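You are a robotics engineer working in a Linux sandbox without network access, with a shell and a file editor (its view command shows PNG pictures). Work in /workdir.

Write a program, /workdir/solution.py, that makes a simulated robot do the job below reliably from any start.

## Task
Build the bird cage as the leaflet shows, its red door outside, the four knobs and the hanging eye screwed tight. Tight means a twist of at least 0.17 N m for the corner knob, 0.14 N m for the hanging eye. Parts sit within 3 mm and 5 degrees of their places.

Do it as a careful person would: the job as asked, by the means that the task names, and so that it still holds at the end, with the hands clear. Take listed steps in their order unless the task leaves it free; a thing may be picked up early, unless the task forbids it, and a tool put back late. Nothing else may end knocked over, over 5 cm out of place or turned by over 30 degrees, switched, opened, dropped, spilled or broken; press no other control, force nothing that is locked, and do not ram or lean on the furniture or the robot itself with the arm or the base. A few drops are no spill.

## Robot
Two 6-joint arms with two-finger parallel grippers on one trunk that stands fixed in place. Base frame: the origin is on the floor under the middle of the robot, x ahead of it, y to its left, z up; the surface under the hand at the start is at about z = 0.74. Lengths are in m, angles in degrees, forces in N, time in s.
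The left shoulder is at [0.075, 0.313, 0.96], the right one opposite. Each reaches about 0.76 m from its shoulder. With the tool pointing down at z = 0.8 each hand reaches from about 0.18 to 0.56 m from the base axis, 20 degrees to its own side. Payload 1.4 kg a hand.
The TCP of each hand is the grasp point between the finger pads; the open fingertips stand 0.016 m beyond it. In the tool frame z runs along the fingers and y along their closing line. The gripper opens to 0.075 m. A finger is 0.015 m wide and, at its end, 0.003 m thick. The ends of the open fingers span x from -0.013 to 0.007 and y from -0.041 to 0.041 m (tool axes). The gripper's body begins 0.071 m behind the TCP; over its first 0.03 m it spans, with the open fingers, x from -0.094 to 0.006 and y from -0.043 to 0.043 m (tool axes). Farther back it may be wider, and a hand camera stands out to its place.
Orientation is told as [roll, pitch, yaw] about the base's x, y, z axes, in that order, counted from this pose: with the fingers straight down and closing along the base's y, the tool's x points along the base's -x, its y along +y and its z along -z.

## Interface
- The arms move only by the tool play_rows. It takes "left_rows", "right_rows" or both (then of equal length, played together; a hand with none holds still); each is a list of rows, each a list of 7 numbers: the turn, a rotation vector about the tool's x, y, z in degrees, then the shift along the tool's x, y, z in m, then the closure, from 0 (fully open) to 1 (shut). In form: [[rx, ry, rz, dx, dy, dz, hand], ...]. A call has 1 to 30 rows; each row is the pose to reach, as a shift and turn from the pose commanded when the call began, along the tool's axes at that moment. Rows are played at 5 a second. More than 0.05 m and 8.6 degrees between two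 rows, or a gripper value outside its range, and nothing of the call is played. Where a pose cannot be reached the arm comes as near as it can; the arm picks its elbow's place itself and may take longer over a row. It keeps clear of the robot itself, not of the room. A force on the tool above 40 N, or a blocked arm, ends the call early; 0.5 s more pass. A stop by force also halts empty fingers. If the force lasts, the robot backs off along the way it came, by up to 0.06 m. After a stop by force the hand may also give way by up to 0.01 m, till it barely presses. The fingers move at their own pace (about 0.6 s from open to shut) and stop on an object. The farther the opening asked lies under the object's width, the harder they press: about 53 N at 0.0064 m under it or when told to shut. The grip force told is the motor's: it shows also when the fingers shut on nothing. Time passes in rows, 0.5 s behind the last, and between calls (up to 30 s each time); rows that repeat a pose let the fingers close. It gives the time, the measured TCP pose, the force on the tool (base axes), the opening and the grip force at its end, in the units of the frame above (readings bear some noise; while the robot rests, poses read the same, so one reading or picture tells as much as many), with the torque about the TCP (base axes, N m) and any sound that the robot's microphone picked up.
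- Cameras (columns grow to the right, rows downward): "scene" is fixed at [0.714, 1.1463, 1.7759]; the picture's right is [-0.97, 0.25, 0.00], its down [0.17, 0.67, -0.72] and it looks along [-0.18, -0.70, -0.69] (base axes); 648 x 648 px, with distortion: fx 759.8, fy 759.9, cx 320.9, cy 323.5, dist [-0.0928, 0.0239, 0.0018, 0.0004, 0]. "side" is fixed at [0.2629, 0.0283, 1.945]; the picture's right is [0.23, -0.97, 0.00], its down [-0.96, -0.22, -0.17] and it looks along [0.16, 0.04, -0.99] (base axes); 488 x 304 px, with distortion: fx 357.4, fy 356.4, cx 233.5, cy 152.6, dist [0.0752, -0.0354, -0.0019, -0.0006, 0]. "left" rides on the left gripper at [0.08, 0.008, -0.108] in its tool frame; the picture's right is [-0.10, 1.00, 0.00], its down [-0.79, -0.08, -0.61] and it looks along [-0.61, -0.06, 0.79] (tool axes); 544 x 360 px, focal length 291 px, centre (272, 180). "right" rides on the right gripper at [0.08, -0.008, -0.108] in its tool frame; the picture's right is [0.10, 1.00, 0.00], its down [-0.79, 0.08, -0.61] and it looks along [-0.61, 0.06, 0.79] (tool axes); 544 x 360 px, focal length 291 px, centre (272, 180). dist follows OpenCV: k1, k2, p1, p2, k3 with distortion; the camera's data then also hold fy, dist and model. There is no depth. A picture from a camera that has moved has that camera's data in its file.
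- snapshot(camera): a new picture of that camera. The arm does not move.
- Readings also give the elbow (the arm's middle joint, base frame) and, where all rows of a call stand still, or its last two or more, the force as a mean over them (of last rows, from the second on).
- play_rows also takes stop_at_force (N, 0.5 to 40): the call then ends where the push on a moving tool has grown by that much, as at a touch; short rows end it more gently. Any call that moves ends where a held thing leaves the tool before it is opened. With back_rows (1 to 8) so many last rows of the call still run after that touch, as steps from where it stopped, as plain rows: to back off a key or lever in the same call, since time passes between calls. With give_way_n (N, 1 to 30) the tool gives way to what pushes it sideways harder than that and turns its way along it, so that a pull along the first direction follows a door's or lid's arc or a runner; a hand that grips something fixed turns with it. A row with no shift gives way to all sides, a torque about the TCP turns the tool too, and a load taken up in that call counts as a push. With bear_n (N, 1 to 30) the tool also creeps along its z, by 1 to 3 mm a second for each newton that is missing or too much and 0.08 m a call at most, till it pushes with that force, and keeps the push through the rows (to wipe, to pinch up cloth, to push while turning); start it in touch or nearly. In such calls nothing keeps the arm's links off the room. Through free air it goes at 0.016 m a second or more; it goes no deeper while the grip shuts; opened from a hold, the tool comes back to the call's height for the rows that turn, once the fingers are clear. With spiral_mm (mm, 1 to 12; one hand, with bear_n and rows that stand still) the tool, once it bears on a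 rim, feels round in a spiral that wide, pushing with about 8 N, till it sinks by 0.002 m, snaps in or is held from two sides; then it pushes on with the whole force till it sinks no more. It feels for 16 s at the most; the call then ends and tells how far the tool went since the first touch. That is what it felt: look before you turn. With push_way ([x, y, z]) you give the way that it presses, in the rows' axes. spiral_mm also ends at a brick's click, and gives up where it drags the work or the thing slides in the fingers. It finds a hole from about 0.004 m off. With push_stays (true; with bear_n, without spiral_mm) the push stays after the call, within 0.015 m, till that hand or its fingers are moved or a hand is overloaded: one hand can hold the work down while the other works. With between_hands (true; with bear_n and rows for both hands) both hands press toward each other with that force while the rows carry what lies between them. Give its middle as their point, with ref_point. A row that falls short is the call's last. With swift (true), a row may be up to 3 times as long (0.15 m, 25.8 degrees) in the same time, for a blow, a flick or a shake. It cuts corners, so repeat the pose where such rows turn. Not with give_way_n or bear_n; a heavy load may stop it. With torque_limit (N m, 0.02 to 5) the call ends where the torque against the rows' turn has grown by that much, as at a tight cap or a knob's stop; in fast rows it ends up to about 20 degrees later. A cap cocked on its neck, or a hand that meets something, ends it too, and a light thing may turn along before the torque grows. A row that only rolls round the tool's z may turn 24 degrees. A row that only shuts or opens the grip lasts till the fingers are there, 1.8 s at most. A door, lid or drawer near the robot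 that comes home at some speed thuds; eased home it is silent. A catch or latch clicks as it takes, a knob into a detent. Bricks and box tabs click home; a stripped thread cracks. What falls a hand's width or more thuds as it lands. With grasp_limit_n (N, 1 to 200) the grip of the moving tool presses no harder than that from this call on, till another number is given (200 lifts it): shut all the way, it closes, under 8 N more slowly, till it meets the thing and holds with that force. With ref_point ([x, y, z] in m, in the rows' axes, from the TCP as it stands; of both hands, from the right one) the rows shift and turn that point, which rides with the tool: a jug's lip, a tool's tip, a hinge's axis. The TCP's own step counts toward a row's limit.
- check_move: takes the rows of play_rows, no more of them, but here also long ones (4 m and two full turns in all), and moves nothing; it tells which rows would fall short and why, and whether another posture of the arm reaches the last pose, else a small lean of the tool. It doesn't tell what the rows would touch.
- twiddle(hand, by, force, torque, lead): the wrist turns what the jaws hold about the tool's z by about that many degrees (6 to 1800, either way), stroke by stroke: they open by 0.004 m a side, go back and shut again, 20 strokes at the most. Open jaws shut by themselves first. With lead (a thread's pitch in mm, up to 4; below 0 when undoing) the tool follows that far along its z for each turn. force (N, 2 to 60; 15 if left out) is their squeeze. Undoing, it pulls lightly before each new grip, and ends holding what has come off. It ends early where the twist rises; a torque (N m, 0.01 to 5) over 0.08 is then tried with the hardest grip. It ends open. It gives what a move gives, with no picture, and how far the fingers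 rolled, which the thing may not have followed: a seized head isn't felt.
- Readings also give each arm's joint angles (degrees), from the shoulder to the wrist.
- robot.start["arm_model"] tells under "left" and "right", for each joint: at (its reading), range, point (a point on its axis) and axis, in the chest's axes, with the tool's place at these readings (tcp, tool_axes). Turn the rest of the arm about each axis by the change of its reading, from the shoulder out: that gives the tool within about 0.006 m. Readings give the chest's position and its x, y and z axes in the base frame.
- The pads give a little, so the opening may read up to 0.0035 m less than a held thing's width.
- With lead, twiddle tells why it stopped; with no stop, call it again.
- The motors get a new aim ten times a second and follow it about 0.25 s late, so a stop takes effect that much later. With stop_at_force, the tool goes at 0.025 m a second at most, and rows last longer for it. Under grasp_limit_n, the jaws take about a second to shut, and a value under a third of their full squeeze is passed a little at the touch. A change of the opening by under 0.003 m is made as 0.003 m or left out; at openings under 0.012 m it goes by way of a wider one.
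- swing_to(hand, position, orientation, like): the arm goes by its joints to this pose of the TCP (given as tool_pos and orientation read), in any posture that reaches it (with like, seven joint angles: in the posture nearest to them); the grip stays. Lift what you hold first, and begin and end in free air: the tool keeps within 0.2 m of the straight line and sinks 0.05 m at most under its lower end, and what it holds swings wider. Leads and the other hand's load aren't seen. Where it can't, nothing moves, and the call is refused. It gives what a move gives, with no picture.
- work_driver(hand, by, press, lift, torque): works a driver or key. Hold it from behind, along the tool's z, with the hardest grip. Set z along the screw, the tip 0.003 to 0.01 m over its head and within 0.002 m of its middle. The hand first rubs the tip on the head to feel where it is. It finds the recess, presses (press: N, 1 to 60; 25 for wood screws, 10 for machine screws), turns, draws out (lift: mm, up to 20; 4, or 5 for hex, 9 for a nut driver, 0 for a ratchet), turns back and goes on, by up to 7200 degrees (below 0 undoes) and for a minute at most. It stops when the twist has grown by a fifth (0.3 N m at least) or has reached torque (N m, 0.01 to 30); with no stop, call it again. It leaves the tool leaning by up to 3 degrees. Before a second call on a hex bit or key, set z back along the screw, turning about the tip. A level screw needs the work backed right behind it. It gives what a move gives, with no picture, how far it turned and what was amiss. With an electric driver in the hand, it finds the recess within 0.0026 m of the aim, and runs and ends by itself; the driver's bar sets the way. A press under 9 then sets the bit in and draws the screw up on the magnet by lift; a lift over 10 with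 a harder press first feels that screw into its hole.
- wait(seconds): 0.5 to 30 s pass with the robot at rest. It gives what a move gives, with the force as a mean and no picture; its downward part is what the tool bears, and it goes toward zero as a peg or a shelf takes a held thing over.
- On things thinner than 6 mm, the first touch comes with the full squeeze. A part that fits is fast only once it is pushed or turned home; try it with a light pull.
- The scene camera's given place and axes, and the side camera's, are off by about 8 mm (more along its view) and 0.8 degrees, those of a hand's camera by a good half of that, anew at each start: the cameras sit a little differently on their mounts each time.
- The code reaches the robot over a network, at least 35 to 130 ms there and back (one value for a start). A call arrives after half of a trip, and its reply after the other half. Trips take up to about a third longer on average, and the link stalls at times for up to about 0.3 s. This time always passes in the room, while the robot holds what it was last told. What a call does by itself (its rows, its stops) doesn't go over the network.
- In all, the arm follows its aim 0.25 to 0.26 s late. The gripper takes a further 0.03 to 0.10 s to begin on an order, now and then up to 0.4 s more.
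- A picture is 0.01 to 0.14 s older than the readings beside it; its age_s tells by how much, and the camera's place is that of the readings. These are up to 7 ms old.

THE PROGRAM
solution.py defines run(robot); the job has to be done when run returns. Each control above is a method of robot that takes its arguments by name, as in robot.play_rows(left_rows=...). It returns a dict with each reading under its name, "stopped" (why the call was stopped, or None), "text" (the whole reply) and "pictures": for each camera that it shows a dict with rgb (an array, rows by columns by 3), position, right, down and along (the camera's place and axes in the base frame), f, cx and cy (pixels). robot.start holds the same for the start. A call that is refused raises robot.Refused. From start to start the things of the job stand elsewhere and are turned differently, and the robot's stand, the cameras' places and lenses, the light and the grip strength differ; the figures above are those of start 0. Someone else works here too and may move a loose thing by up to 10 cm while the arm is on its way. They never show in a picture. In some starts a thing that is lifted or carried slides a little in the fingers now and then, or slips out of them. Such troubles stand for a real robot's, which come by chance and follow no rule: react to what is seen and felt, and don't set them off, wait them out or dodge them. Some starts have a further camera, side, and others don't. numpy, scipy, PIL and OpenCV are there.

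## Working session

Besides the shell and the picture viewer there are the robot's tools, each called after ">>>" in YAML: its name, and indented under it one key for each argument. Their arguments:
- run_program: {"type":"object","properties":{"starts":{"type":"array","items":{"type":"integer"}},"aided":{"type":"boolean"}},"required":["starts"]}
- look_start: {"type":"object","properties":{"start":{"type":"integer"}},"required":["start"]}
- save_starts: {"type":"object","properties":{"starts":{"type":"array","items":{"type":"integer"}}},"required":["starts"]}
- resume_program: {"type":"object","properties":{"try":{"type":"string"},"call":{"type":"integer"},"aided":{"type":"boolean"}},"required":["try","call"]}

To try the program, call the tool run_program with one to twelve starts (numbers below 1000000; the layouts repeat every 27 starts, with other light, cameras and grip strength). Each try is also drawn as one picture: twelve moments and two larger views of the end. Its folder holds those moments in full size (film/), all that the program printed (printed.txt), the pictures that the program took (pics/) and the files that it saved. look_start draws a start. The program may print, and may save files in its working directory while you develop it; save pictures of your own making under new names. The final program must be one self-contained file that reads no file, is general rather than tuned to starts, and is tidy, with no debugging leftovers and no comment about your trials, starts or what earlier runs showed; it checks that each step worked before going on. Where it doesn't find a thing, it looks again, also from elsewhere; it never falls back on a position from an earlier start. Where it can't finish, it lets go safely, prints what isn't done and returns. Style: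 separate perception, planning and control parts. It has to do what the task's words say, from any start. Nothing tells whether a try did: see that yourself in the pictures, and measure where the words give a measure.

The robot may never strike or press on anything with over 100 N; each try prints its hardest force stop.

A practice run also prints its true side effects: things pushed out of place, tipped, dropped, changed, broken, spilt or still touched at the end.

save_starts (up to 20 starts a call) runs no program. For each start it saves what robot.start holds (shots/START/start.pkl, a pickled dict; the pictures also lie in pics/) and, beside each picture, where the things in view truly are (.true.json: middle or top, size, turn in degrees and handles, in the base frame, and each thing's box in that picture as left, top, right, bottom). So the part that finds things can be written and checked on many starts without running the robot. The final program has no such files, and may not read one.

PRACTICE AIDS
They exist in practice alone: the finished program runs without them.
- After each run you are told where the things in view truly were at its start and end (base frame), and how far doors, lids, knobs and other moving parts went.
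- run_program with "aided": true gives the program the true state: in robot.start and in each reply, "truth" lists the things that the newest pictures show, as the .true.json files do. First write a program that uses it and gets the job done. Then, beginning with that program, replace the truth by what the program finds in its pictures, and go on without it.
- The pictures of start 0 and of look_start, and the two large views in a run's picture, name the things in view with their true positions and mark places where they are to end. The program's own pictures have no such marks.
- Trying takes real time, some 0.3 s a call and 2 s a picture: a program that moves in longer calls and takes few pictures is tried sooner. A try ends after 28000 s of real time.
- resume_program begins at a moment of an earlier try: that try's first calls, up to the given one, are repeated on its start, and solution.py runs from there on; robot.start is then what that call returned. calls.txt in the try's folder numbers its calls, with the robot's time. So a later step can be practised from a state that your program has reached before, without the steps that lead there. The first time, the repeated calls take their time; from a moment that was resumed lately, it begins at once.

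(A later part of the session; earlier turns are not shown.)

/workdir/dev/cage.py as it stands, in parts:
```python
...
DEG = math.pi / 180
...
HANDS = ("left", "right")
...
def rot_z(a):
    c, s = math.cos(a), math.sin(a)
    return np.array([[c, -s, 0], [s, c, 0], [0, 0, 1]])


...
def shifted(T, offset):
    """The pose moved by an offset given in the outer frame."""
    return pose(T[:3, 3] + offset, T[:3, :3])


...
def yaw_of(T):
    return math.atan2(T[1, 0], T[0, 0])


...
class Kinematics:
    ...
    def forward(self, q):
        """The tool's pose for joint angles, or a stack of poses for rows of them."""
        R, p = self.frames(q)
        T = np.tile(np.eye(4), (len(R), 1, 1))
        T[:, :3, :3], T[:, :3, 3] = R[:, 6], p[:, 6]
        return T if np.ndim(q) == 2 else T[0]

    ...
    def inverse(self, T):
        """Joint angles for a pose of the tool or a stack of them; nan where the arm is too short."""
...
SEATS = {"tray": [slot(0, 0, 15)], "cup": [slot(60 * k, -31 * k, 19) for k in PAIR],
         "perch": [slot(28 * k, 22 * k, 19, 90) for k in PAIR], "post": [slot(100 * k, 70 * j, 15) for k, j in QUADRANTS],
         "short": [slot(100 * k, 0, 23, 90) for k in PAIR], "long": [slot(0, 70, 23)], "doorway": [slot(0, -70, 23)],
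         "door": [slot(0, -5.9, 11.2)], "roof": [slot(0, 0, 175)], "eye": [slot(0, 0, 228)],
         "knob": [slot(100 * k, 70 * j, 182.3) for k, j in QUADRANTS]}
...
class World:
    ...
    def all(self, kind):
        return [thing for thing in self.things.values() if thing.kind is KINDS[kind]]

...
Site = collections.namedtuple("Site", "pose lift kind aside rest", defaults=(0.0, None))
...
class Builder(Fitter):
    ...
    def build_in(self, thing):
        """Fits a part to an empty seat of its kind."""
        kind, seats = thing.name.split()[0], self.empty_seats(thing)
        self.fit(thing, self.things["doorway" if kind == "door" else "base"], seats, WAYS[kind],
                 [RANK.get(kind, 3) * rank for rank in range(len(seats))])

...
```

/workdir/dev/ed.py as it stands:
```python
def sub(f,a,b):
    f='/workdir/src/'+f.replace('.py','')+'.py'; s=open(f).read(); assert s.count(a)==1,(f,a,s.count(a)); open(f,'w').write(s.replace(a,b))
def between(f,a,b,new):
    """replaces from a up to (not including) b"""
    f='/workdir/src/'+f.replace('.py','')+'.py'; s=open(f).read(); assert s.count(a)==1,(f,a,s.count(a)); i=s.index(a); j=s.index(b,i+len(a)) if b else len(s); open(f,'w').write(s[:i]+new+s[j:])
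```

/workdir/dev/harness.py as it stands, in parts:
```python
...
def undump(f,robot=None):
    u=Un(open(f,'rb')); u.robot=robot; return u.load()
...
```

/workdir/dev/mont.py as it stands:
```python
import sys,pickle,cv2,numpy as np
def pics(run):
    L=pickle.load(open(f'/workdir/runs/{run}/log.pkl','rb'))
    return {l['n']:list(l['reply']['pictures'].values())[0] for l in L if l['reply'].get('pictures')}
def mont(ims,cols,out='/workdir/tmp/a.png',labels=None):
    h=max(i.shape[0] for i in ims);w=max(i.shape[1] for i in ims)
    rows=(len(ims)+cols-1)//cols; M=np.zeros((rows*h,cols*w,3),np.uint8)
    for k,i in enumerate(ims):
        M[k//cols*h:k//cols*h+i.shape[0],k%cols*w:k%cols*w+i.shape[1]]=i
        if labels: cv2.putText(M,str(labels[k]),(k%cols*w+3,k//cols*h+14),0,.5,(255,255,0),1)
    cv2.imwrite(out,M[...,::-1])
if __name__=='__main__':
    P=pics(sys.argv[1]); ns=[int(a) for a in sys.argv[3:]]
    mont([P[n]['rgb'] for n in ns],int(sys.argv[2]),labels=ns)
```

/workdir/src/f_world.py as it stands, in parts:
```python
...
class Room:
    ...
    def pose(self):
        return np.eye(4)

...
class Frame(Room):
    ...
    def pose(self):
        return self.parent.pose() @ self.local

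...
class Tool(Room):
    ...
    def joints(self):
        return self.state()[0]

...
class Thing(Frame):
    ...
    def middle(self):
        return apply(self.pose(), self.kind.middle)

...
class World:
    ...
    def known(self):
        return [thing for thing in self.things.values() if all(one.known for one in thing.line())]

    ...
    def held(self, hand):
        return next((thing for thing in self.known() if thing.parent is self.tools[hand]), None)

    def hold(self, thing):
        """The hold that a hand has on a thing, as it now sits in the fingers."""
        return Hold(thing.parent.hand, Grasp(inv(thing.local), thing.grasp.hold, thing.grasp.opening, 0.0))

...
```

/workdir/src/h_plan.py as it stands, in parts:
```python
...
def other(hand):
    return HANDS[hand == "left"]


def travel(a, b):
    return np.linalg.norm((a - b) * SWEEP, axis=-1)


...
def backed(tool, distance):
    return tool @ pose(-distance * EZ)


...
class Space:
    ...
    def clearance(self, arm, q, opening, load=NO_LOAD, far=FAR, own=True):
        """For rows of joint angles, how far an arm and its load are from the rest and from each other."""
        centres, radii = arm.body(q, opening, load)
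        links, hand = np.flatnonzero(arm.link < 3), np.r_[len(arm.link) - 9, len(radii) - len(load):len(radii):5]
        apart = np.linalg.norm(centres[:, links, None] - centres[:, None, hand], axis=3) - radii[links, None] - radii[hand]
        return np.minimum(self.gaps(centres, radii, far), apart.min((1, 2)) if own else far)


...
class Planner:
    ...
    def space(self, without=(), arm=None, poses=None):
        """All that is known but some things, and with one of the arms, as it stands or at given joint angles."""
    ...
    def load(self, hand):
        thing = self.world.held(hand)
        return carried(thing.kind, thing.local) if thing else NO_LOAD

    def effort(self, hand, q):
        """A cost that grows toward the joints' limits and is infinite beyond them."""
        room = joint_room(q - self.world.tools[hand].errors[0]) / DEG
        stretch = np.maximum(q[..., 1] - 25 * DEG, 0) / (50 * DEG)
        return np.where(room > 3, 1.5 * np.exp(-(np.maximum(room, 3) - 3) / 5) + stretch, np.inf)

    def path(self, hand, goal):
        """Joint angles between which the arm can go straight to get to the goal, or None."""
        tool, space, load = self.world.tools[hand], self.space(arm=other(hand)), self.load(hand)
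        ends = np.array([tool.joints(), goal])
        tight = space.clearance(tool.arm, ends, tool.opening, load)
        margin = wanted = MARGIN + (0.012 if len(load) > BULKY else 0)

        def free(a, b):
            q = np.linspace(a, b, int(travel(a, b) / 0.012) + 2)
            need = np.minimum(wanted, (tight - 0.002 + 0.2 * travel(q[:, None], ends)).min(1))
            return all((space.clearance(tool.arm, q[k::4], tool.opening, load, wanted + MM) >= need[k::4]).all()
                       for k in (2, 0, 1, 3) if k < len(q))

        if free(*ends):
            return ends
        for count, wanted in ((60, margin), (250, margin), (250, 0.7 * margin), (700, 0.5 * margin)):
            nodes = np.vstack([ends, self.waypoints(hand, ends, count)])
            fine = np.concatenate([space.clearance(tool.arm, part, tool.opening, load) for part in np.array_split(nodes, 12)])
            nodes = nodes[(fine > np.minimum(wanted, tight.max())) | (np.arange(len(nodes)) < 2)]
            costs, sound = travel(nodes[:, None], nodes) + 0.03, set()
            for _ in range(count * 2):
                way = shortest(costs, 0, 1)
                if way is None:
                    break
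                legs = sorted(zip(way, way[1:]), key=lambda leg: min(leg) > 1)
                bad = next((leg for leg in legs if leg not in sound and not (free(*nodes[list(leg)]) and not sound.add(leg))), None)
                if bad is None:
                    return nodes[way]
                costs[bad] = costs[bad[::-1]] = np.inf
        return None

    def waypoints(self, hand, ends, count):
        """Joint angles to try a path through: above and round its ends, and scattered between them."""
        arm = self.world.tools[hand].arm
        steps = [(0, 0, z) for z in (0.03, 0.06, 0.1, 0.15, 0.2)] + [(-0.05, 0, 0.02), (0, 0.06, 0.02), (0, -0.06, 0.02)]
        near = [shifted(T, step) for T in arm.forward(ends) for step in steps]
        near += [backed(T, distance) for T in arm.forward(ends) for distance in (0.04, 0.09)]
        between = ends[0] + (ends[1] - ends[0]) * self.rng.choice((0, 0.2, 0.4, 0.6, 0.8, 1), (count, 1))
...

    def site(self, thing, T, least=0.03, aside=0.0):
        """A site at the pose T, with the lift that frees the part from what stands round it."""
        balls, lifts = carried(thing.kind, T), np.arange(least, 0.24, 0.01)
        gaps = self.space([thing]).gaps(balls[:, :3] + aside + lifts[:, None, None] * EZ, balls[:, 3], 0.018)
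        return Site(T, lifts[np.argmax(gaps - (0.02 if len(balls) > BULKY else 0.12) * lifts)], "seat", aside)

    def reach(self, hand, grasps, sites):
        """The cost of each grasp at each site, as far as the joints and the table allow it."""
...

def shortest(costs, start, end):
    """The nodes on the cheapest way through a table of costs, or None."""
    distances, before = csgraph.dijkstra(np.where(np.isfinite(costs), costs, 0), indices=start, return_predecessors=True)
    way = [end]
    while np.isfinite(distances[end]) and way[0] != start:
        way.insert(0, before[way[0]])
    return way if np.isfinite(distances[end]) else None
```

```bash
cd /workdir; cat src/g_find.py
```

```text
# ---------------------------------------------------------------------------- perception: finding things

def likeness(tones, material):
    """The probability density of tones under a material."""
    x, y = unit(TONES[material, 1:] - GREY)
    scaled = (tones - TONES[material]) @ (np.array([(1, 0, 0), (0, x, -y), (0, y, x)]) / TONE_SPREADS[material])
    return np.exp(-0.5 * (scaled ** 2).sum(-1)) / (15.7 * TONE_SPREADS[material].prod())


class Chart:
    """How much better each material explains each pixel than the things that are known do."""

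    def __init__(self, picture, into, things):
        self.picture, self.into = picture, into
        self.placed = [(thing.kind.shape, into @ thing.pose()) for thing in things]
        shown, self.depth = np.zeros_like(picture.sight, np.uint8), np.full_like(picture.sight, 9)
        if things:
            shown, self.depth = Tracer(picture, self.placed).render()
        tones = tone(picture.smooth)
        v, u = np.mgrid[:picture.height:4, :picture.width:4].reshape(2, -1)
        ahead = (np.abs(self.hits(u, v, TABLE_Z)[:, :2] - (0.6, 0)) < (0.25, 0.45)).all(1)
        bare = (shown[v, u] == TABLE) | ahead & (shown[v, u] == UNKNOWN)
        cast, sample = np.zeros(3), tones[v, u][bare & (picture.sight[v, u] > 50)]
        for _ in range(4):
            weights = likeness(sample - cast, TABLE)
            cast = weights @ (sample - TONES[TABLE]) * (0.4, 0.7, 0.7) / (weights.sum() + 2000)
        like = np.array([likeness(tones - cast, material) for material in range(len(TONES))], np.float32)
        expected = np.max([like[m] * cv2.dilate(np.uint8(shown == m), np.ones((3, 3))) for m in np.unique(shown)], 0)
        self.gain = np.log((like + 0.4) / (expected + 0.4))
        self.gain[:, (shown == PAPER) | (picture.sight < 50)] = 0

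    def hits(self, u, v, height):
        """Where the rays of pixels meet a level plane."""
        camera = inv(self.into)
        rays = self.picture.rays(np.column_stack([u, v])) @ camera[:3, :3].T
        return camera[:3, 3] + rays * ((height - camera[2, 3]) / np.minimum(rays[:, 2], -0.05))[:, None]

    def shows(self, middle, radius):
        """Whether the picture shows some of a ball."""
        points = apply(self.into, middle + CORNERS * radius / 2)
        return self.picture.shows(self.picture.project(points), points[:, 2]).any()

    def score(self, kind, poses, count):
        """How well each of the poses explains the picture's colours."""
        chosen = np.linspace(0, len(kind.points) - 1, count).astype(int)
        poses = self.into @ poses
        turn = poses[:, :3, :3].transpose(0, 2, 1)
        points = kind.points[chosen] @ turn + poses[:, None, :3, 3]
        depth = np.maximum(points[..., 2], 0.03)
        area = np.maximum(-(kind.normals[chosen] @ turn * points).sum(2), 0) / depth ** 3
        u, v = np.rint(self.picture.project(points)).astype(int).transpose(2, 0, 1)
        inside = (u >= 0) & (v >= 0) & (u < self.picture.width) & (v < self.picture.height)
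        u, v = u * inside, v * inside
        gain = self.gain[kind.materials[chosen], v, u] * (inside & (depth < self.depth[v, u] + 0.01))
        pixels = area.sum(1) * kind.area * len(kind.points) / count * self.picture.f ** 2
        return (gain * area).sum(1) / (area.sum(1) + 1e-9) * np.log1p(pixels / 100) / 3

    def support(self, kind, T, rng):
        """The best support that the picture's edges give to a pose near T, weighted by their number, and that pose."""
        if not self.shows(apply(T, kind.middle), kind.radius):
            return 0.0, T
        slip, tip = 2 + 60 * kind.radius, 0.5 if kind.radius > 0.05 else 5
        carry = twice(self.into[:3, :3]) @ lever(-T[:3, :3] @ kind.middle)
        reach = np.clip(2.5 * slip * MM * self.picture.f / np.linalg.norm(apply(self.into @ T, kind.middle)), 5, 30)
        guess, evidence = fit_body(lambda U: Marks(self.picture, self.placed + [(kind.shape, U)], [len(self.placed)]),
                                   self.into @ T, carry @ spread((slip, slip, 2), (tip, tip, 8)) @ carry.T, reach, rng)
        if evidence is None:
            return 0.0, T
        return (evidence.support - SUPPORTED) * math.log1p(evidence.count / 20), inv(self.into) @ nudge(guess, evidence.move)


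class Finder:
    """Searches pictures for things that lie at unknown places."""

    def __init__(self, world):
        self.world, self.rng = world, world.rng

    def charts(self, pictures):
        return [Chart(picture, inv(picture.place if picture.name in HANDS else picture.camera.pose()), self.world.known())
                for picture in pictures]

    def ground(self, points, kind):
        """The height of the table, or of a flat thing on it, under points."""
        height = np.full(points.shape[:-1], TABLE_Z)
        for thing in (self.world.things[name] for name in ("rack", "base")):
            if thing.known and kind.radius < 0.13:
                shape = thing.kind.shape
                over = (np.abs(apply(inv(thing.pose()), points) - shape.centre[0]) < shape.half[0])[..., :2].all(-1)
                height[over] = TABLE_Z + 2 * shape.half[0, 2]
        return height

    def lay(self, kind, rests, places):
        """Poses of a kind at rest, from rows of x, y and yaw."""
        poses = np.tile(np.eye(4), (len(places), 1, 1))
        poses[:, :3, :3], poses[:, :2, 3] = turns(2, places[:, 2]), places[:, :2]
        poses[:, 2, 3] = self.ground(poses[:, :3, 3], kind)
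        return poses @ np.array(kind.rests)[rests]

    def guesses(self, kind, chart, count):
        """Rests and places that put a point of the kind on a pixel of that point's colour."""
        material = np.bincount(kind.materials, (kind.normals[:, 2] > 0.5) + 0.3).argmax()
        odds = np.maximum(chart.gain[material].ravel() - 0.7, 0).astype(float) ** 2 + 1e-9
        v, u = np.divmod(self.rng.choice(len(odds), count, p=odds / odds.sum()), chart.picture.width)
        rests, yaw = self.rng.integers(len(kind.rests), size=count), self.rng.uniform(-math.pi, math.pi, count)
        rest = np.array(kind.rests)[rests]
        spot = kind.points[self.rng.choice(np.flatnonzero(kind.materials == material), count)]
        spot = np.einsum("nij,nj->ni", turns(2, yaw), np.einsum("nij,nj->ni", rest[:, :3, :3], spot) + rest[:, :3, 3])
        return rests, np.column_stack([(chart.hits(u, v, TABLE_Z + spot[:, 2]) - spot)[:, :2], yaw])

    def search(self, kind, charts, allowed, around=None):
        """The likeliest resting poses of a kind with their scores: one at each of several places, or several around one."""
        def score(rests, places, count):
            poses = self.lay(kind, rests, places)
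            return sum(chart.score(kind, poses, count) for chart in charts) - 99.0 * ~allowed(places)

        if around is None:
            rests, places = map(np.concatenate, zip(*(self.guesses(kind, chart, 16000 // len(charts)) for chart in charts)))
        else:
            rests = self.rng.integers(len(kind.rests), size=1500)
            places = np.column_stack([self.rng.normal(around[:2], kind.radius / 5, (1500, 2)), self.rng.uniform(-math.pi, math.pi, 1500)])
        chosen = self.rng.permutation(np.flatnonzero(allowed(places)))[:5000]
        rests, places, found = rests[chosen], places[chosen], []
        scores = score(rests, places, 60)
        while len(found) < 6 and scores.max(initial=-99) > -50:
            best = scores.argmax()
            rest, cloud = rests[best], places[best:best + 1]
            for size in (0.2, 0.12, 0.07, 0.04, 0.025):
                jitter = self.rng.normal(size=(120, 3)) * size * (kind.radius, kind.radius, 1.6)
                cloud = np.vstack([cloud, cloud[self.rng.integers(len(cloud), size=120)] + jitter])
                merits = score(np.full(len(cloud), rest), cloud, 240)
                cloud = cloud[np.argsort(-merits)[:8]]
            T = self.lay(kind, [rest], cloud[:1])[0]
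            supports, fitted = zip(*(chart.support(kind, T, self.rng) for chart in charts))
            U = fitted[np.argmax(supports)]
            cloud[0] = (*apply(U, kind.middle)[:2], cloud[0, 2] + gap(U, T)[5])
            found.append((merits.max() + 4 * sum(supports), self.lay(kind, [rest], cloud[:1])[0]))
            period = 2 * math.pi / len(kind.twins) if kind.rests[rest][2, 2] > 0.99 else 2 * math.pi
            for centre in (places[best], cloud[0]):
                scores[np.linalg.norm(places[:, :2] - centre[:2], axis=1) < min(kind.radius, 0.05) if around is None else
                       (rests == rest) & (np.abs(wrap(places[:, 2] - centre[2], period)) < 35 * DEG)] = -99
        return sorted(found, key=lambda pair: -pair[0])

    def on_table(self, places):
        """Whether places are on the table, and not under the leaflet, whose drawings look like the parts."""
        table, leaflet = self.world.things["table"], self.world.things["leaflet"]
        if not table.known:
            return (places[:, 0] > 0.2) & (places[:, 0] < 0.95) & (np.abs(places[:, 1]) < 0.8)
        x, y, _ = apply(inv(leaflet.pose()), places * (1, 1, 0)).T
        covered = leaflet.known & (x > -0.008) & (np.abs(y) < leaflet.kind.shape.hi[1] + 0.06)
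        return (np.abs(apply(inv(table.pose()), places * (1, 1, 0))) < table.kind.shape.hi)[:, :2].all(1) & ~covered

    def best(self, thing, charts, near=None, within=0.15, askew=math.pi, looks=None):
        """The best score and pose for a thing on the table, clear of the others of its size."""
        others = [one.middle()[:2] for one in self.world.known() if one is not thing and one.parent is self.world.room
                  and 0.6 < one.kind.radius / thing.kind.radius < 1.6 and one.kind.radius < 0.05]

        def allowed(places):
            ok = self.on_table(places) & (np.abs(wrap(places[:, 2])) <= askew)
            for middle in others:
                ok &= np.linalg.norm(places[:, :2] - middle, axis=1) > 0.018
            return ok if near is None else ok & (np.linalg.norm(places[:, :2] - near[:2], axis=1) < within)

        kind = looks or thing.kind
        found = self.search(kind, charts, allowed)
        for score, T in found[:2]:
            middle = apply(T, kind.middle)
            showing = [chart for chart in charts if chart.shows(middle, kind.radius)]
            found += self.search(kind, showing, allowed, middle) if showing and score > 0.4 * found[0][0] else []
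        for T in filter(lambda T: allowed(T[None, :3, 3] * (1, 1, 0))[0], self.berths(thing)):
            found.append((sum(chart.score(thing.kind, T[None], 240)[0] + 4 * chart.support(thing.kind, T, self.rng)[0] for chart in charts), T))
        return max(found, key=lambda pair: pair[0], default=(-math.inf, None))

    def berths(self, thing):
        """The empty places in the rack and in the cage that a thing may have fallen into."""
        things, kind = self.world.things, thing.name.split()[0]
        rack, target = things["rack"], things["doorway" if kind == "door" else "base"]
        poses = [rack.pose() @ local for name, local in SLOTS.items() if rack.known and name.split()[0] == kind]
        if kind in SEATS and thing.grasp:
            poses += [target.pose() @ pose(WAYS[kind].thread * EZ) @ seat for seat in SEATS[kind]]
        others = [one.pose()[:3, 3] for one in self.world.all(kind) if one.known]
        return [T for T in poses if all(np.linalg.norm(T[:3, 3] - place) > 0.015 for place in others)]

    def settle(self, thing, T):
        """Notes that a thing has been found at about the pose T."""
        small = thing.kind.radius < 0.05
        thing.reset(self.world.room, thing.kind.nearest_twin(T, thing.pose()), spread((0, 0, 0.1), 0.05))
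        thing.loosen(spread((4, 4, 1.5), (5, 5, 12)) if small else spread((12, 12, 0), (0, 0, 3)), thing.kind.middle)
        thing.known, thing.misses = True, 0

    def find(self, things, pictures, least=1.0, **where):
        """Finds lost things in pictures, the plainest first; gives those that it does not find."""
        lost = list(things)
        for thing in lost:
            thing.known = False
        while lost:
            charts, found = self.charts(pictures), []
            firsts = {thing.kind: thing for thing in reversed(lost)}.values()
            for (score, T), thing in sorted(((self.best(thing, charts, **where), thing) for thing in firsts), key=lambda one: -one[0][0]):
                if score > least and all(np.linalg.norm(apply(T, thing.kind.middle) - one.middle())
                                         > min(one.kind.radius, thing.kind.radius) for one in found):
                    self.settle(thing, T)
                    log("   score", thing.name, round(score, 1), (thing.middle() * 1000).round(), round(tilt_of(T) / DEG))
                    found.append(thing)
            if not found:
                break
            lost = [thing for thing in lost if thing not in found]
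        return lost
```

```bash
cd /workdir/dev; ./L 036_start30 140 | sed -n '/^\[836\] CHECK/,/^\[847\]/p' | head -20; ./L 036_start27 140 | sed -n '/^\[286\] CHECK/,/^\[302\]/p'; ./L 036_start27 150 | sed -n '/^\[33[0-9]\] CHECKPOINT over/,/^\[400\]/p' | grep -v "right 0\.\|left 0\.\|retry" | head -50
```

```text
[836] CHECKPOINT knob 4 1888s 1718r
[836] route knob 3 1.8 l[0,0,9]p30>seat
[836] ANCHOR left [-0.21 -1.83  1.37 -0.92 -0.34 -0.34]
[843] at [0.3 -0.4 -1.1 | -0.0 0.1 -0.1] 0.4
[845]     left 0.47 TRUTH?
[845] hold [-0.3 -0.0 -0.8 | 0.1 0.9 -0.2]
[845] TROUBLE the left arm finds no free path
[846] route knob 3 0.4 l[0,0,9]p31>seat
[846] TROUBLE the left arm finds no free path
[847] route knob 3 0.4 l[0,0,9]p31>seat
[286] CHECKPOINT perch 1 652s 399r
[286] route perch 2 2.4 l[0,0,73]p30>seat
[294] at [-0.4 -0.3 -0.4 | 0.1 -0.1 -0.0] -0.8
[295] MOVED perch [510. 578. 822.] -90.0 1 from estimate 35
[296]     left 0.48 ERR [-1.4 -1.1  0. ] tilt e0.8 t1 yaw e18.9 t19 true [-577.   -74.9   82. ]
[296] hold [-0.5 -0.3 0.3 | 0.1 -0.2 -0.3]
[297] TROUBLE the left arm finds no free path
[298] route perch 2 1.0 l[0,0,73]p30>seat
[299] MOVED perch [387.  49. 849.] 163.0 1 from estimate 96
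[301]     left 0.65 ERR [0.  0.5 0.6] tilt e1.0 t1 yaw e0.1 t0 true [-29.2 -25.9 108. ]
[301] hold [0.1 -0.2 -0.3 | 0.1 0.2 0.0]
[301] CHECKPOINT over 714s 461r
[302] MOVED perch [380.  42. 829.] 161.0 0 from estimate 20
[338] CHECKPOINT over 780s 502r
[339] MOVED post [ 426. -109. 1005.] 164.0 0 from estimate 39
[339] hover [-1.3 -1.3 183.9 | -0.7 0.3 -0.1]
[339] views 112 [0.65 0.66 0.66 0.67 0.67]
[344]   doubt 0.85
[344] views 141 [0.44 0.48 0.51 0.52 0.52]
[347]   doubt 0.48
[347]   seen [-0.7 -0.7 183.6 | -0.2 0.1 0.8]
[348] MOVED post [ 425. -110.  997.] 164.0 0 from estimate 22
[348] down [0.3 -0.7 174.9 | -0.1 -0.1 -0.1]
[350]   seen [0.6 -0.1 174.4 | 0.1 -0.1 0.3]
[351] MOVED post [ 426. -110.  837.] 164.0 0 from estimate 172
[352] bottom [3.1 2.1 11.6 | 0.7 -0.5 0.4] [-2.4, 2.6, 6.2]
[354]   seen [2.3 2.8 12.6 | 0.5 -0.5 0.9]
[355] bottom [5.0 3.4 12.1 | 1.1 -1.2 -0.0] [-3.4, 3.1, 6.5]
[357]   seen [3.3 3.5 12.8 | 0.8 -0.9 0.8]
[358] bottom [6.7 5.0 12.5 | 1.5 -1.9 -0.2] [-4.5, 5.9, 5.9]
[360]   seen [3.2 3.7 12.3 | 0.5 -0.8 1.1]
[364]   left [1.4 1.8 10.5 | -0.2 0.3 1.7] ERR [ 2.3  1.8 10.5] tilt e0.4 t0 yaw e1.7 t4 true [99.6 70.2 95. ]
[364] TROUBLE the post 1 is not down in its seat
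[364] route post 1 1.0 r[0,0,125]p45>seat
[374] at [-0.6 0.9 -0.5 | -0.1 0.3 0.0] -1.4
[375] MOVED post [ 426. -110. 1022.] 167.0 0 from estimate 177
[376] hold [-0.5 -0.8 0.5 | -0.4 -0.3 -0.9]
[378] hold [-0.2 0.0 0.2 | -0.1 -0.1 -0.1]
[378] CHECKPOINT over 853s 551r
[379] MOVED post [ 426. -110. 1013.] 164.0 0 from estimate 30
[379] hover [1.6 -1.2 188.4 | -0.3 -0.5 0.2]
[379] views 45 [0.6  0.72 0.74 0.75 0.76]
[382]   doubt 0.61
[382]   seen [0.5 -0.2 187.4 | 0.0 -0.1 -0.7]
[383] MOVED post [ 426. -110. 1001.] 165.0 0 from estimate 22
[383] down [0.8 -0.3 174.3 | -0.1 -0.2 -0.1]
[385]   seen [0.2 -0.4 173.5 | -0.3 -0.2 -0.5]
[387] bottom [-1.6 2.9 8.1 | 0.8 0.4 -0.3] [-2.2, -0.1, 9.4]
[389]   seen [-0.8 0.9 8.7 | 0.2 0.1 0.2]
[390] bottom [-2.8 3.9 8.4 | 0.9 0.8 -0.1] [-4.0, -2.7, 10.2]
[392]   seen [-2.7 2.4 8.5 | 0.5 0.8 0.2]
[393] bottom [-4.9 6.8 8.1 | 1.2 1.7 -1.1] [-4.8, -5.2, 14.0]
[395]   seen [-4.9 3.9 8.5 | 0.4 1.5 -0.8]
[399]   left [-1.1 1.5 7.8 | 0.7 0.0 1.5] ERR [-1.3 -1.   7.8] tilt e0.7 t0 yaw e1.5 t3 true [100.2  71.5  95. ]
[399] TROUBLE the post 1 is not down in its seat
[399] route post 1 0.8 r[0,0,125]p45>seat
[406] at [-0.1 -0.7 -1.0 | 0.2 0.1 0.2] -1.4
[408] hold [1.1 0.5 -1.1 | 0.7 0.6 1.0]
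[410] hold [0.1 -0.1 -0.1 | -0.1 0.0 -0.1]
[410] CHECKPOINT over 904s 588r
[411] hover [2.0 -1.8 187.5 | -0.5 -0.6 0.1]
[411] views 59 [0.61 0.62 0.65 0.68 0.68]
[414]   doubt 0.58
```

```bash
cd /workdir/dev; ./L 036_start29 150 | sed -n '/^\[20[0-9]\] CHECKPOINT over/,/^\[226\]/p' | grep -v "right 0\.\|left 0\.\|retry\|MOVED\|views\|doubt" | head -20;  ./L 036_start29 150 | sed -n '/^\[52[0-9]\] CHECKPOINT over/,/^\[559\]/p' | grep -v "right 0\.\|left 0\.\|retry\|MOVED\|views\|doubt" | head -30; cat > e2.py <<'E'
from env import *
harness.log=cage.log=lambda *a:None; cage.show=lambda *a:''
for run,n in (('036_start27','T297'),('036_start30','T845')):
    w=undump(f'/workdir/runs/{run}/ck/{n}.pkl'); P=w.planner; th=w.world.held('left'); tool=th.parent
    class Stop(Exception): pass
    def go(hand,goal): w.goal=goal; raise Stop
    w.go=go
    try: w.build_in(th)
    except Stop: pass
    sp=P.space(arm='right'); ends=np.array([tool.joints(),w.goal])
    print(run,ends/DEG,sp.clearance(tool.arm,ends,tool.opening,P.load('left'))*1e3,sp.clearance(tool.arm,ends,tool.opening,P.load('left'),own=False)*1e3,tool.arm.forward(ends)[:,:3,3], w.tools['right'].pose()[:3,3])
    for k in range(3):
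        t=time.time(); r=P.path('left',w.goal); print(None if r is None else len(r),time.time()-t)
E
python e2.py
```

```text
[206] CHECKPOINT over 529s 355r
[207] hover [4.1 -2.4 15.4 | -0.7 -0.8 -0.1]
[210]   seen [5.0 -2.8 14.9 | -0.7 -1.0 0.4]
[211] down [1.1 1.0 7.1 | 0.7 -0.3 -0.1]
[213]   seen [1.9 -0.6 7.8 | 0.2 -0.6 0.1]
[214] hover [1.4 -0.8 12.0 | -0.1 -0.3 -0.0]
[215]   seen [1.2 -0.4 13.2 | 0.2 -0.3 -0.0]
[216] down [0.4 -0.5 2.6 | -0.2 0.1 -0.0]
[218]   seen [0.5 -0.4 2.1 | 0.3 0.0 0.1]
[219] bottom [0.2 0.2 1.7 | 0.3 0.1 0.0] [-2.9, -2.7, 3.6]
[221]   seen [-0.2 -0.3 1.9 | 0.6 0.2 0.0]
[225]   left [-0.1 -0.7 4.3 | -0.9 0.3 0.0] ERR [ 1.2 -1.1  4.3] tilt e1.0 t0 yaw e0.0 t0 true [-1.3  0.6 28. ]
[225] TROUBLE the tray is not down in its seat
[225] route tray 0.5 l[-28,-22,19]p45>seat
[234] at [-0.5 0.7 -0.3 | 0.1 -0.1 -0.1] -2.6
[236] hold [1.5 0.2 2.0 | -0.1 -1.2 -0.3]
[238] hold [0.1 0.0 0.0 | 0.0 0.0 0.0]
[238] CHECKPOINT over 588s 388r
[239] hover [-3.4 -8.5 10.8 | -1.9 0.6 -0.4]
[242]   seen [-2.7 -8.1 10.6 | -1.6 0.7 -0.6]
036_start27 [[-34.9   48.53  64.51  43.12  73.72 -31.59]
 [ 31.51  29.56  88.66  55.6   60.55 -75.73]] [16.15 24.76] [16.15 24.76] [[0.5  0.57 0.87]
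 [0.38 0.04 0.89]] [ 0.29 -0.27  1.11]
None 10.692672491073608
4 10.660727739334106
4 1.499988079071045
036_start30 [[ 18.99  10.55 146.38   0.97  70.56 -38.05]
 [ 51.32  29.55  70.33  50.19  87.1   -3.59]] [27.81 27.65] [27.81 27.65] [[ 0.31  0.18  0.79]
 [ 0.36 -0.08  0.98]] [ 0.29 -0.27  1.11]
None 12.473072528839111
None 12.349149703979492
None 13.52573299407959
```

```bash
cd /workdir/dev; cat >> e2.py <<'E'
load=P.load('left')
up=[shifted(T,(0,0,z)) for T in tool.arm.forward(ends) for z in (0.03,.06,.1,.15,.2,.3)]
q=tool.arm.inverse(np.array(up)); print(q/DEG, P.effort('left',q), sp.clearance(tool.arm,np.nan_to_num(q),tool.opening,load)*1e3)
print([(t.name,t.middle().round(2)) for t in w.world.known() if t.parent is w.world.room])
N=P.waypoints('left',ends,700); c=sp.clearance(tool.arm,N,tool.opening,load); print(len(N),(c>.014).sum())
for name,s in (('all',sp),('noarm',P.space())):
  print(name,s.clearance(tool.arm,np.linspace(*ends,12),tool.opening,load)*1e3)
E
sed -i 's/for k in range(3):/for k in range(0):/' e2.py; python e2.py | tail -22
```

```text
036_start27 [[-34.9   48.53  64.51  43.12  73.72 -31.59]
 [ 31.51  29.56  88.66  55.6   60.55 -75.73]] [16.15 24.76] [16.15 24.76] [[0.5  0.57 0.87]
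 [0.38 0.04 0.89]] [ 0.29 -0.27  1.11]
036_start30 [[ 18.99  10.55 146.38   0.97  70.56 -38.05]
 [ 51.32  29.55  70.33  50.19  87.1   -3.59]] [27.81 27.65] [27.81 27.65] [[ 0.31  0.18  0.79]
 [ 0.36 -0.08  0.98]] [ 0.29 -0.27  1.11]
[[ 18.94   4.17 143.73  10.02  70.54 -38.09]
 [ 18.9   -1.   140.21  18.72  70.52 -38.14]
 [ 18.84  -6.01 134.35  29.62  70.5  -38.2 ]
 [ 18.76  -9.56 125.38  42.16  70.47 -38.27]
 [ 18.69 -10.55 114.74  53.81  70.44 -38.35]
 [ 18.54  -5.99  87.6   76.43  70.39 -38.49]
 [ 51.26  30.77  61.6   57.72  87.06  -3.65]
 [ 51.19  33.54  50.14  66.41  87.03  -3.71]
 [ 51.1     nan    nan    nan  86.99  -3.78]
 [ 50.99    nan    nan    nan  86.93  -3.88]
 [ 50.88    nan    nan    nan  86.88  -3.97]
 [ 50.67    nan    nan    nan  86.77  -4.16]] [0.01 0.01 0.01 0.01 0.01 0.29 0.17 0.35  inf  inf  inf  inf] [39.31 40.08 50.   50.   50.   50.   50.   50.   50.   50.   50.   50.  ]
[('leaflet', array([0.83, 0.03, 0.87])), ('rack', array([0.5 , 0.37, 0.76])), ('base', array([0.4 , 0.03, 0.84])), ('knob 1', array([0.38, 0.17, 0.76])), ('knob 2', array([0.6 , 0.12, 0.75])), ('eye', array([ 0.6 , -0.4 ,  0.75]))]
716 409
all [ 27.81  14.22 -15.27 -13.55 -13.03 -15.22 -19.34 -13.28 -12.09  -6.03  12.08  27.65]
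noarm [ 27.81  14.22 -15.27 -13.55 -13.03 -15.22 -19.34 -13.28 -12.09  -6.03  12.08  27.65]
```

```bash
cd /workdir/dev; cat > e.py <<'E'
from ed import *
between('h_plan','    def path(self, hand, goal):','    def site(self','''    def path(self, hand, goal):
        """Joint angles between which the arm can go straight to get to the goal, or None."""
        tool, space, load = self.world.tools[hand], self.space(arm=other(hand)), self.load(hand)
        ends = np.array([tool.joints(), goal])
        tight = space.clearance(tool.arm, ends, tool.opening, load)
        margin = wanted = MARGIN + (0.012 if len(load) > BULKY else 0)

        def free_share(a, b):
            q = np.linspace(a, b, int(travel(a, b) / 0.012) + 2)
            need = np.minimum(wanted, (tight - 0.002 + 0.2 * travel(q[:, None], ends)).min(1))
            for first in range(0, len(q), 8):
                touching = space.clearance(tool.arm, q[first:first + 8], tool.opening, load, wanted + MM) < need[first:first + 8]
                if touching.any():
                    return 0.8 * max(first + touching.argmax() - 1, 0) / len(q)
            return 1.0

        if free_share(*ends) == 1:
            return ends
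        for count, wanted in ((250, margin), (200, 0.7 * margin), (400, 0.5 * margin)):
            way = joined(ends, self.waypoints(hand, ends, count), free_share)
            if way is not None:
                return straightened(way, free_share)
        return None

    def waypoints(self, hand, ends, count):
        """Joint angles to try a path through: above and round its ends, and scattered between them."""
        arm = self.world.tools[hand].arm
        steps = [(0, 0, z) for z in (0.06, 0.13, 0.2, 0.3, 0.03)] + [(-0.05, 0, 0.02), (0, 0.06, 0.02), (0, -0.06, 0.02)]
        near = [shifted(T, step) for step in steps for T in arm.forward(ends)]
        near += [backed(T, distance) for T in arm.forward(ends) for distance in (0.04, 0.09)]
        between = ends[0] + (ends[1] - ends[0]) * self.rng.choice((0, 0.2, 0.4, 0.6, 0.8, 1), (count, 1))
        between += self.rng.uniform(0.1, 1, (count, 1)) * (self.rng.normal(size=(count, 6)) * (15, 12, 14, 16, 14, 18)
                                                           + (0, -20, 0, -14, 0, 0)) * DEG
        nodes = np.vstack([arm.inverse(np.array(near)), between])
        return nodes[np.isfinite(self.effort(hand, nodes))]

''')
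sub('h_plan','''def shortest(costs''','''def joined(ends, samples, free_share):
    """Grows a tree of free legs from each of two ends toward the samples; gives the way by which the trees meet, or None."""
    trees = [[[end]] for end in ends]

    def grow(tree, target):
        branch = min(tree, key=lambda branch: travel(branch[-1], target))
        share = free_share(branch[-1], target)
        if share:
            tree.append(branch + [branch[-1] + share * (target - branch[-1])])
        return share

    for sample, side in itertools.product(samples, (0, 1)):
        if grow(trees[side], sample) and grow(trees[1 - side], trees[side][-1][-1]) == 1:
            return np.array(trees[0][-1] + trees[1][-1][-2::-1])
    return None


def straightened(way, free_share):
    """Cuts the corners of a way where that is free."""
    nodes = np.vstack([np.linspace(a, b, 3, endpoint=False) for a, b in zip(way, way[1:])] + [way[-1:]])
    costs, sound = travel(nodes[:, None], nodes) + 0.04, {(k, k + 1) for k in range(len(nodes))}
    while True:
        chosen = shortest(costs, 0, len(nodes) - 1)
        leg = next((leg for leg in zip(chosen, chosen[1:]) if leg not in sound), None)
        if leg is None:
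            return nodes[chosen]
        if free_share(*nodes[list(leg)]) == 1:
            sound.add(leg)
        else:
            costs[leg] = np.inf


def shortest(costs''')
E
python e.py; sed -i 's/for k in range(0):/for k in range(4):/; /^load=/,$d' e2.py; sed -i 's/print(None if r is None else len(r),time.time()-t)/print(None if r is None else (len(r),travel(r[1:],r[:-1]).sum(),travel(*ends)),time.time()-t)/' e2.py; python e2.py
```

```text
036_start27 [[-34.9   48.53  64.51  43.12  73.72 -31.59]
 [ 31.51  29.56  88.66  55.6   60.55 -75.73]] [16.15 24.76] [16.15 24.76] [[0.5  0.57 0.87]
 [0.38 0.04 0.89]] [ 0.29 -0.27  1.11]
(4, np.float64(0.7692155615564048), np.float64(0.5741309094202612)) 0.40103697776794434
(4, np.float64(0.7639323128305244), np.float64(0.5741309094202612)) 0.5438859462738037
(4, np.float64(0.7250606405824558), np.float64(0.5741309094202612)) 0.5113065242767334
(4, np.float64(0.6984246030008491), np.float64(0.5741309094202612)) 0.6294479370117188
036_start30 [[ 18.99  10.55 146.38   0.97  70.56 -38.05]
 [ 51.32  29.55  70.33  50.19  87.1   -3.59]] [27.81 27.65] [27.81 27.65] [[ 0.31  0.18  0.79]
 [ 0.36 -0.08  0.98]] [ 0.29 -0.27  1.11]
(3, np.float64(0.8856849701470434), np.float64(0.597676126614913)) 0.3358900547027588
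(3, np.float64(0.8856849701470434), np.float64(0.597676126614913)) 0.3315415382385254
(3, np.float64(0.8856849701470434), np.float64(0.597676126614913)) 0.331942081451416
(3, np.float64(0.8856849701470434), np.float64(0.597676126614913)) 0.33463406562805176
```

```bash
cd /workdir/dev; ./L 036_start29 150 | sed -n '/^\[514\] CHECKPOINT/,/^\[592\]/p' | grep -v "right 0\.\|left 0\.\|retry\|MOVED\|views\|doubt" | head -48; grep -h "  left \[" ../runs/036*/log.txt | grep -v TRUTH | awk '{print $5,$13,$14,$15}' | tr -d '[]' | tr '\n' ';' | cut -c1-1500
```

```text
[514] CHECKPOINT short 1 1097s 740r
[514] route short 2 8.7 l[0,0,144]p49>air r[34,0,144]p60>seat
[520] at [0.9 -0.7 -2.0 | 0.1 0.1 0.1] -1.0
[522] hold [0.1 0.0 0.1 | -0.2 0.0 0.3]
[524]     left -1 ERR [0.  0.1 1. ] tilt e65.4 t65 yaw e21.5 t21 true [-52.6  36.6 393. ]
[524] hold [0.0 0.0 0.0 | -0.0 0.0 -0.0]
[532] at [0.3 0.6 0.5 | -0.2 -0.2 -0.0] -1.0
[538] hold [-0.2 -0.0 0.0 | 0.3 0.2 0.2]
[538] CHECKPOINT over 1152s 773r
[539] hover [2.1 -3.0 158.5 | -0.5 -0.4 0.1]
[542]   seen [2.8 -3.6 158.8 | -0.5 -0.6 0.2]
[543] down [-0.4 0.0 144.6 | 0.1 0.0 -0.3]
[545]   seen [0.3 -0.6 144.9 | -0.0 -0.1 -0.2]
[546] bottom [-0.2 3.3 3.1 | 0.8 0.1 -0.2] [-0.6, 2.1, 4.6]
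[548]     right -1 ERR [ 0.8  1.3 -0.3] tilt e0.7 t1 yaw e-0.1 t0 true [ 98.8  -0.6 102. ]
[548]   seen [-0.4 1.6 3.0 | 0.7 -0.0 -0.1]
[549] bottom [-1.1 3.6 3.1 | 1.2 -0.1 0.3] [-3.0, 2.3, 6.8]
[551]     right -1 ERR [ 1.   1.1 -0.4] tilt e0.5 t0 yaw e0.2 t0 true [ 98.4   0.3 102. ]
[551]   seen [-0.2 2.0 2.9 | 0.5 -0.3 0.2]
[552] bottom [-1.1 5.6 2.9 | 1.4 0.1 0.0] [-4.8, 0.4, 9.8]
[554]     right -1 ERR [0.8 2.2 0.3] tilt e2.0 t0 yaw e0.6 t0 true [ 98.1   1.2 102. ]
[554]   seen [-0.8 6.0 3.7 | 2.0 -0.2 0.6]
[558]   left [-0.5 6.3 2.5 | 2.7 -0.3 1.0] ERR [-1.1  1.7  3.1] tilt e2.7 t0 yaw e1.0 t0 true [100.3   1.   98. ]
[558] TROUBLE the short 2 is not down in its seat
[559] route short 2 0.7 r[0,0,144]p45>seat
[567] at [1.3 -0.7 1.2 | 0.4 -0.0 -0.2] -1.0
[569] hold [-0.1 0.8 0.0 | -0.3 0.1 0.3]
[571] hold [1.2 -0.0 -0.8 | 0.0 0.6 0.1]
[571] CHECKPOINT over 1205s 812r
[572] hover [2.0 -1.5 159.6 | -0.3 -0.3 -0.4]
[576]   seen [2.7 -4.8 158.1 | -1.8 -0.6 -0.3]
[577] down [-2.8 0.3 152.0 | 0.5 0.9 0.2]
[579]   seen [-1.7 -1.1 151.6 | -0.0 0.6 0.4]
[580] hover [-0.1 -2.2 156.4 | -0.4 0.0 0.2]
[581]   seen [-0.5 -0.8 156.0 | -0.1 0.1 0.1]
[582] down [-0.2 -1.8 145.9 | -0.1 0.1 0.1]
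[584]   seen [-0.0 0.3 144.9 | 0.9 -0.0 0.0]
[585] bottom [-0.5 1.4 0.7 | 0.7 0.4 0.1] [-1.0, 0.0, 2.6]
[587]     right -1 ERR [-0.5  1.1 -0.1] tilt e1.1 t1 yaw e0.7 t0 true [100.7   0.1  99. ]
[587]   seen [-0.1 2.6 0.2 | 1.1 0.1 0.7]
[591]   left [0.3 2.8 -1.0 | 0.9 -0.3 0.4] ERR [ 0.5  1.  -0.3] tilt e0.9 t0 yaw e0.4 t0 true [99.4  0.7 98. ]
[591] CHECKPOINT short 2 1239s 844r
[591] route doorway 3.2 l[0,0,104]p15>rack
[599] at [-0.6 0.5 -0.2 | -0.1 -0.2 -0.2] -1.0
[601] hold [0.1 0.1 0.8 | 0.1 -0.2 -0.0]
[604] hold [0.1 0.5 0.3 | 0.2 -0.2 0.3]
[608] CHECKPOINT doorway 1272s 857r
[608] route long 2.6 l[0,0,104]p60>seat
1.1 1.1 tilt e0.4;-0.9 -0.9 tilt e0.5;-0.2 -0.2 tilt e0.8;-0.1 0.4 tilt e0.2;0.5 1.  tilt;10.5 1.8 10.5 tilt;7.8 7.8 tilt e0.7;0.5 0.5 tilt e0.3;0.6 0.6 tilt e0.1;0.6 0.6 tilt e0.1;1.4 1.4 tilt e0.3;-0.8 -0.1 tilt e0.6;-0.4 0.3 tilt e0.2;-0.3 0.4 tilt e0.6;-1.0 -0.3 tilt e0.5;0.6 -0.7 tilt e1.9;0.2 0.7 tilt e0.1;0.6 -0.1 0.6 tilt;-0.1 -0.1 tilt e3.0;0.3 0.3 tilt e0.1;0.3 0.8 tilt e0.5;-0.1 0.4 tilt e0.4;0.9 0.9 tilt e0.0;0.3 0.3 tilt e0.2;0.6 0.6 tilt e0.1;0.5 0.5 tilt e0.2;-0.7 -0.  tilt;-0.2 0.5 tilt e0.4;0.0 0.7 tilt e0.1;4.3 -1.1 4.3 tilt;1.6 -0.6 1.6 tilt;0.5 -0.2 0.5 tilt;0.3 0.3 tilt e0.4;0.0 0.5 tilt e0.4;-0.2 0.3 tilt e0.2;0.6 0.6 tilt e0.4;0.8 0.8 tilt e0.2;0.1 0.1 tilt e0.0;0.4 -0.8 0.4 tilt;-1.2 -0.3 -0.5 tilt;2.5 3.1 tilt e2.7;-1.0 1. -0.3 tilt;0.0 -0.3 tilt e0.1;-0.2 0.5 tilt e0.1;0.7 -0.2 -0.6 tilt;0.6 1.1 tilt e0.2;1.1 1.1 tilt e0.4;-0.1 -0.1 -0.1 tilt;0.2 0.1 tilt e3.1;-0.3 0.2 tilt e1.9;0.0 0.5 tilt e0.6;0.8 0.8 tilt e0.9;0.1 0.1 tilt e0.1;0.4 0.4 tilt e0.2;0.4 -0.5 0.4 tilt;-0.9 -0.2 tilt e0.3;-1.1 0. -0.4 tilt;-0.2 0.5 tilt e0.2;0.8 -0.3 1.5 tilt;-0.3 -0.4 -1. ;0.3 -0.2 tilt e0.3;
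```

```bash
cd /workdir/dev; cat > e3.py <<'E'
from env import *
harness.log=cage.log=lambda *a:None; cage.show=lambda *a:''
w=undump('/workdir/runs/036_start29/ck/1400.pkl'); P=w.planner; base=w.things['base']
print(base.pose()[:3,3],yaw_of(base.pose())/DEG)
for name,seats in (('knob 1',SEATS['knob']),('eye',SEATS['eye'])):
  thing=w.things[name]
  for seat in seats:
    T=base.pose()@seat; T=pose(T[:3,3]); print(name,T[:3,3])
    space=P.space(w.world.all('knob')+[thing]); sites=[Site(T@pose(R=rot_z(-k*10*DEG)),0.,'seat') for k in range(36)]
    grasps=[g for g in thing.kind.grasps if g.hold is thing.kind.pinches[0] and g.tool[2,2]<-.2 and g.tool[:3,1]@g.across>0 and g.opening==g.width+g.hold[5][0]]
    for hand in HANDS:
        arm=w.tools[hand].arm
        for g,c in zip(grasps,P.reach(hand,grasps,sites)):
            ok=c<2
            if ok.sum()<5: continue
            gaps=np.nan_to_num(space.clearance(arm,np.nan_to_num(arm.inverse(np.array([s.pose@g.tool for s in sites]))),g.opening))
            print(' ',hand[0],f'{math.degrees(math.atan2(g.tool[0,2],-g.tool[2,2])):4.0f}',int(round(np.linalg.norm(g.tool[:3,3]-g.centre)*1e3)),''.join(('#' if x>.004 else '+' if x>.002 else '-') if o else '.' for o,x in zip(ok,gaps)))
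E
python e3.py
```

```text
[ 0.4  -0.    0.74] -111.74493349991066
knob 1 [0.37 0.11 0.92]
  l    0 7 ..........................---------.
  l    0 10 ...........................--------.
  l    0 7 --.....................-------------
  l    0 10 --.....................-----------+-
  l    0 7 ---...................--------------
  l    0 11 +++...................--+--------+++
  l    0 7 ----..................--------------
  l    0 11 ++++..................-++--+++++++#+
  l    0 7 -----...............----------------
  l    0 10 +++++...............++-+---++++++##+
  l    0 7 -------............-----------------
  l    0 11 ###++++............##++++---+#######
  l   -0 7 ...-----..........-----.............
  l   -0 10 ...+-+--..........+++++.............
  l   -0 7 ...-----..........----..............
  l   -0 11 ....----..........++++..............
  l   -0 7 ....----..........---...............
  l   -0 10 ....----..........+++...............
  l   -0 7 .....---..........---...............
  l   -0 10 .....---..........---...............
  r    0 7 .................-----------........
  r    0 10 .................-----------........
  r    0 7 ...............--------------.......
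  r    0 10 ...............--------------.......
  r    0 7 ................-------------.......
  r    0 11 ................----++--+----.......
  r    0 7 .................-----------........
  r    0 11 .................+++++-++--+........
knob 1 [0.5  0.06 0.92]
  l    0 7 .........................-----------
  l    0 10 .........................-----------
  l    0 7 --.....................-------------
  l    0 10 --.....................-----------+-
  l    0 7 -......................-------------
  l    0 11 -......................--++++++---+-
  l    0 7 -.......................------------
  l    0 11 +.......................+++++++--++-
  r    0 7 ..................-----------.......
  r    0 10 ..................-----------.......
  r    0 7 .................-------------......
  r    0 10 .................-------------......
  r    0 7 ..................-----------.......
  r    0 11 ..................--------+++.......
knob 1 [ 0.3  -0.07  0.92]
  l    0 7 --..........................--------
  l    0 10 --..........................--------
  l    0 7 -----.....................----------
  l    0 10 -----.....................----------
  l    0 7 -----.....................----------
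  l    0 11 -----.....................---------+
  l    0 7 -----.....................----------
  l    0 11 --+++.....................++++++---+
  l    0 7 ----......................----------
  l    0 10 +-++.......................+++++---+
  l   -0 7 .......---...........--.............
  l   -0 7 .......---...........--.............
  l   -0 11 .......+++...........--.............
  l   -0 7 .......---...........--.............
  l   -0 10 .......+++...........--.............
  r    0 7 ...................--------.........
  r    0 10 ...................--------.........
  r    0 7 ................---------------.....
  r    0 10 ................+--------------.....
  r    0 7 ...............----------------.....
  r    0 11 ...............-+-------++-----.....
  r    0 7 ..............------------------....
  r    0 11 ..............----++++++++++++++....
  r    0 7 .............---------------------..
  r    0 10 .............----+++++++##++++++-...
  r    0 7 ...........-------------------------
  r    0 11 ...........#+--+-+++###########----+
  r   -0 7 ..........-----................-----
  r   -0 10 ..........++++-................---++
  r   -0 7 -.........----..................----
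  r   -0 11 +.........++++..................----
  r   -0 7 -.........----...................---
  r   -0 10 -.........++++...................---
  r   -0 7 -.........---....................---
  r   -0 10 -.........---.....................--
knob 1 [ 0.43 -0.12  0.92]
  l    0 7 --.........................---------
  l    0 10 --.........................---------
  l    0 7 ---.......................----------
  l    0 10 ---.......................----------
  l    0 7 --.........................---------
  l    0 11 --.........................---------
  l    0 7 ..............................-----.
  l    0 11 ..............................+++++.
  r    0 7 ....................----------......
  r    0 10 ....................----------......
  r    0 7 ..................--------------....
  r    0 10 ..................--------------....
  r    0 7 .................----------------...
  r    0 11 .................--------+-------...
  r    0 7 .................----------------...
  r    0 11 .................++++++--+--+++++...
  r    0 7 .................----------------...
  r    0 10 .................+++++++-+--+++++...
  r   -0 7 --...........--....................-
  r   -0 10 ++...........--....................+
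  r   -0 7 --..........---....................-
  r   -0 11 ++..........---....................+
  r   -0 7 --..........---....................-
  r   -0 10 ++..........---....................+
  r   -0 7 --..........---....................-
  r   -0 10 --..........---....................-
eye [ 0.4  -0.01  0.97]
  l   75 0 #######--#..........................
  l   60 0 ############......................##
  l   45 0 ###########.......................##
  l   30 0 ###########........................#
  r   75 0 ##.........................+####+-+#
  r   60 0 ###.......................##########
  r   45 0 ###.......................##########
  r   30 0 ##.........................#########
```

```bash
cd /workdir/dev; sed -i 's/T=pose(T\[:3,3\]);/T=pose(T[:3,3]+.002*EZ);/; s/if ok.sum()<5: continue/if ok.sum()<10 or name!="eye" and np.linalg.norm(g.tool[:3,3]-g.centre)<.009: continue/; s/math.atan2(g.tool\[0,2\],-g.tool\[2,2\])/math.acos(-g.tool[2,2])/' e3.py; sed -i "s/('#' if x>.004 else '+' if x>.002 else '-')/str(int(np.clip(x*1e3,0,9)))/" e3.py; python e3.py
```

```text
[ 0.4  -0.    0.74] -111.74493349991066
knob 1 [0.37 0.11 0.92]
  l   60 10 33.....................1210233333333
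  l   45 11 444...................22311333333444
  l   30 11 4444..................23312444444454
  l   15 10 55555................434323455555675
  l    0 11 7775443............77544333346.66667
  l   15 10 ...43432..........55555.............
  r   75 10 .................00000111101........
  r   60 10 ...............00000002121023.......
  r   45 11 ................3000442231133.......
  r   30 11 .................44444233124........
knob 1 [0.5  0.06 0.92]
  l   75 10 .........................00000011032
  l   60 10 23.....................0000000031142
  l   45 11 3......................0044444431242
  l   30 11 4.......................444444421342
  r   75 10 ..................11000000000.......
  r   60 10 .................3230000000000......
  r   45 11 ..................23330003444.......
knob 1 [ 0.3  -0.07  0.92]
  l   75 10 10..........................33320011
  l   60 10 10000.....................3333331022
  l   45 11 13330.....................3333332023
  l   30 11 23444.....................4444443124
  l   15 10 3355.......................555543224
  r   60 10 ................31233333333333......
  r   45 11 ...............2313333334433333.....
  r   30 11 ..............133244444455444444....
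  r   15 10 .............22333455555665555543...
  r    0 11 ...........6533334446666666666533334
  r   15 10 ..........55543................22333
knob 1 [ 0.43 -0.12  0.92]
  l   75 10 00.........................100000000
  l   60 10 000.......................0200000000
  l   45 11 03.........................133333300
  r   75 10 ....................3322210100......
  r   60 10 ..................33333132023000....
  r   45 11 .................3333332331133333...
  r   30 11 .................4444443342144444...
  r   15 10 .................5555554343245555...
eye [ 0.4  -0.01  0.97]
  l   75 0 9999997016..........................
  l   60 0 999999999999......................99
  l   45 0 99999999999.......................99
  l   30 0 9999999999.........................9
  r   75 0 99.........................489983049
  r   60 0 999.......................9999999999
  r   45 0 999.......................9999999999
  r   30 0 99.........................999999999
```

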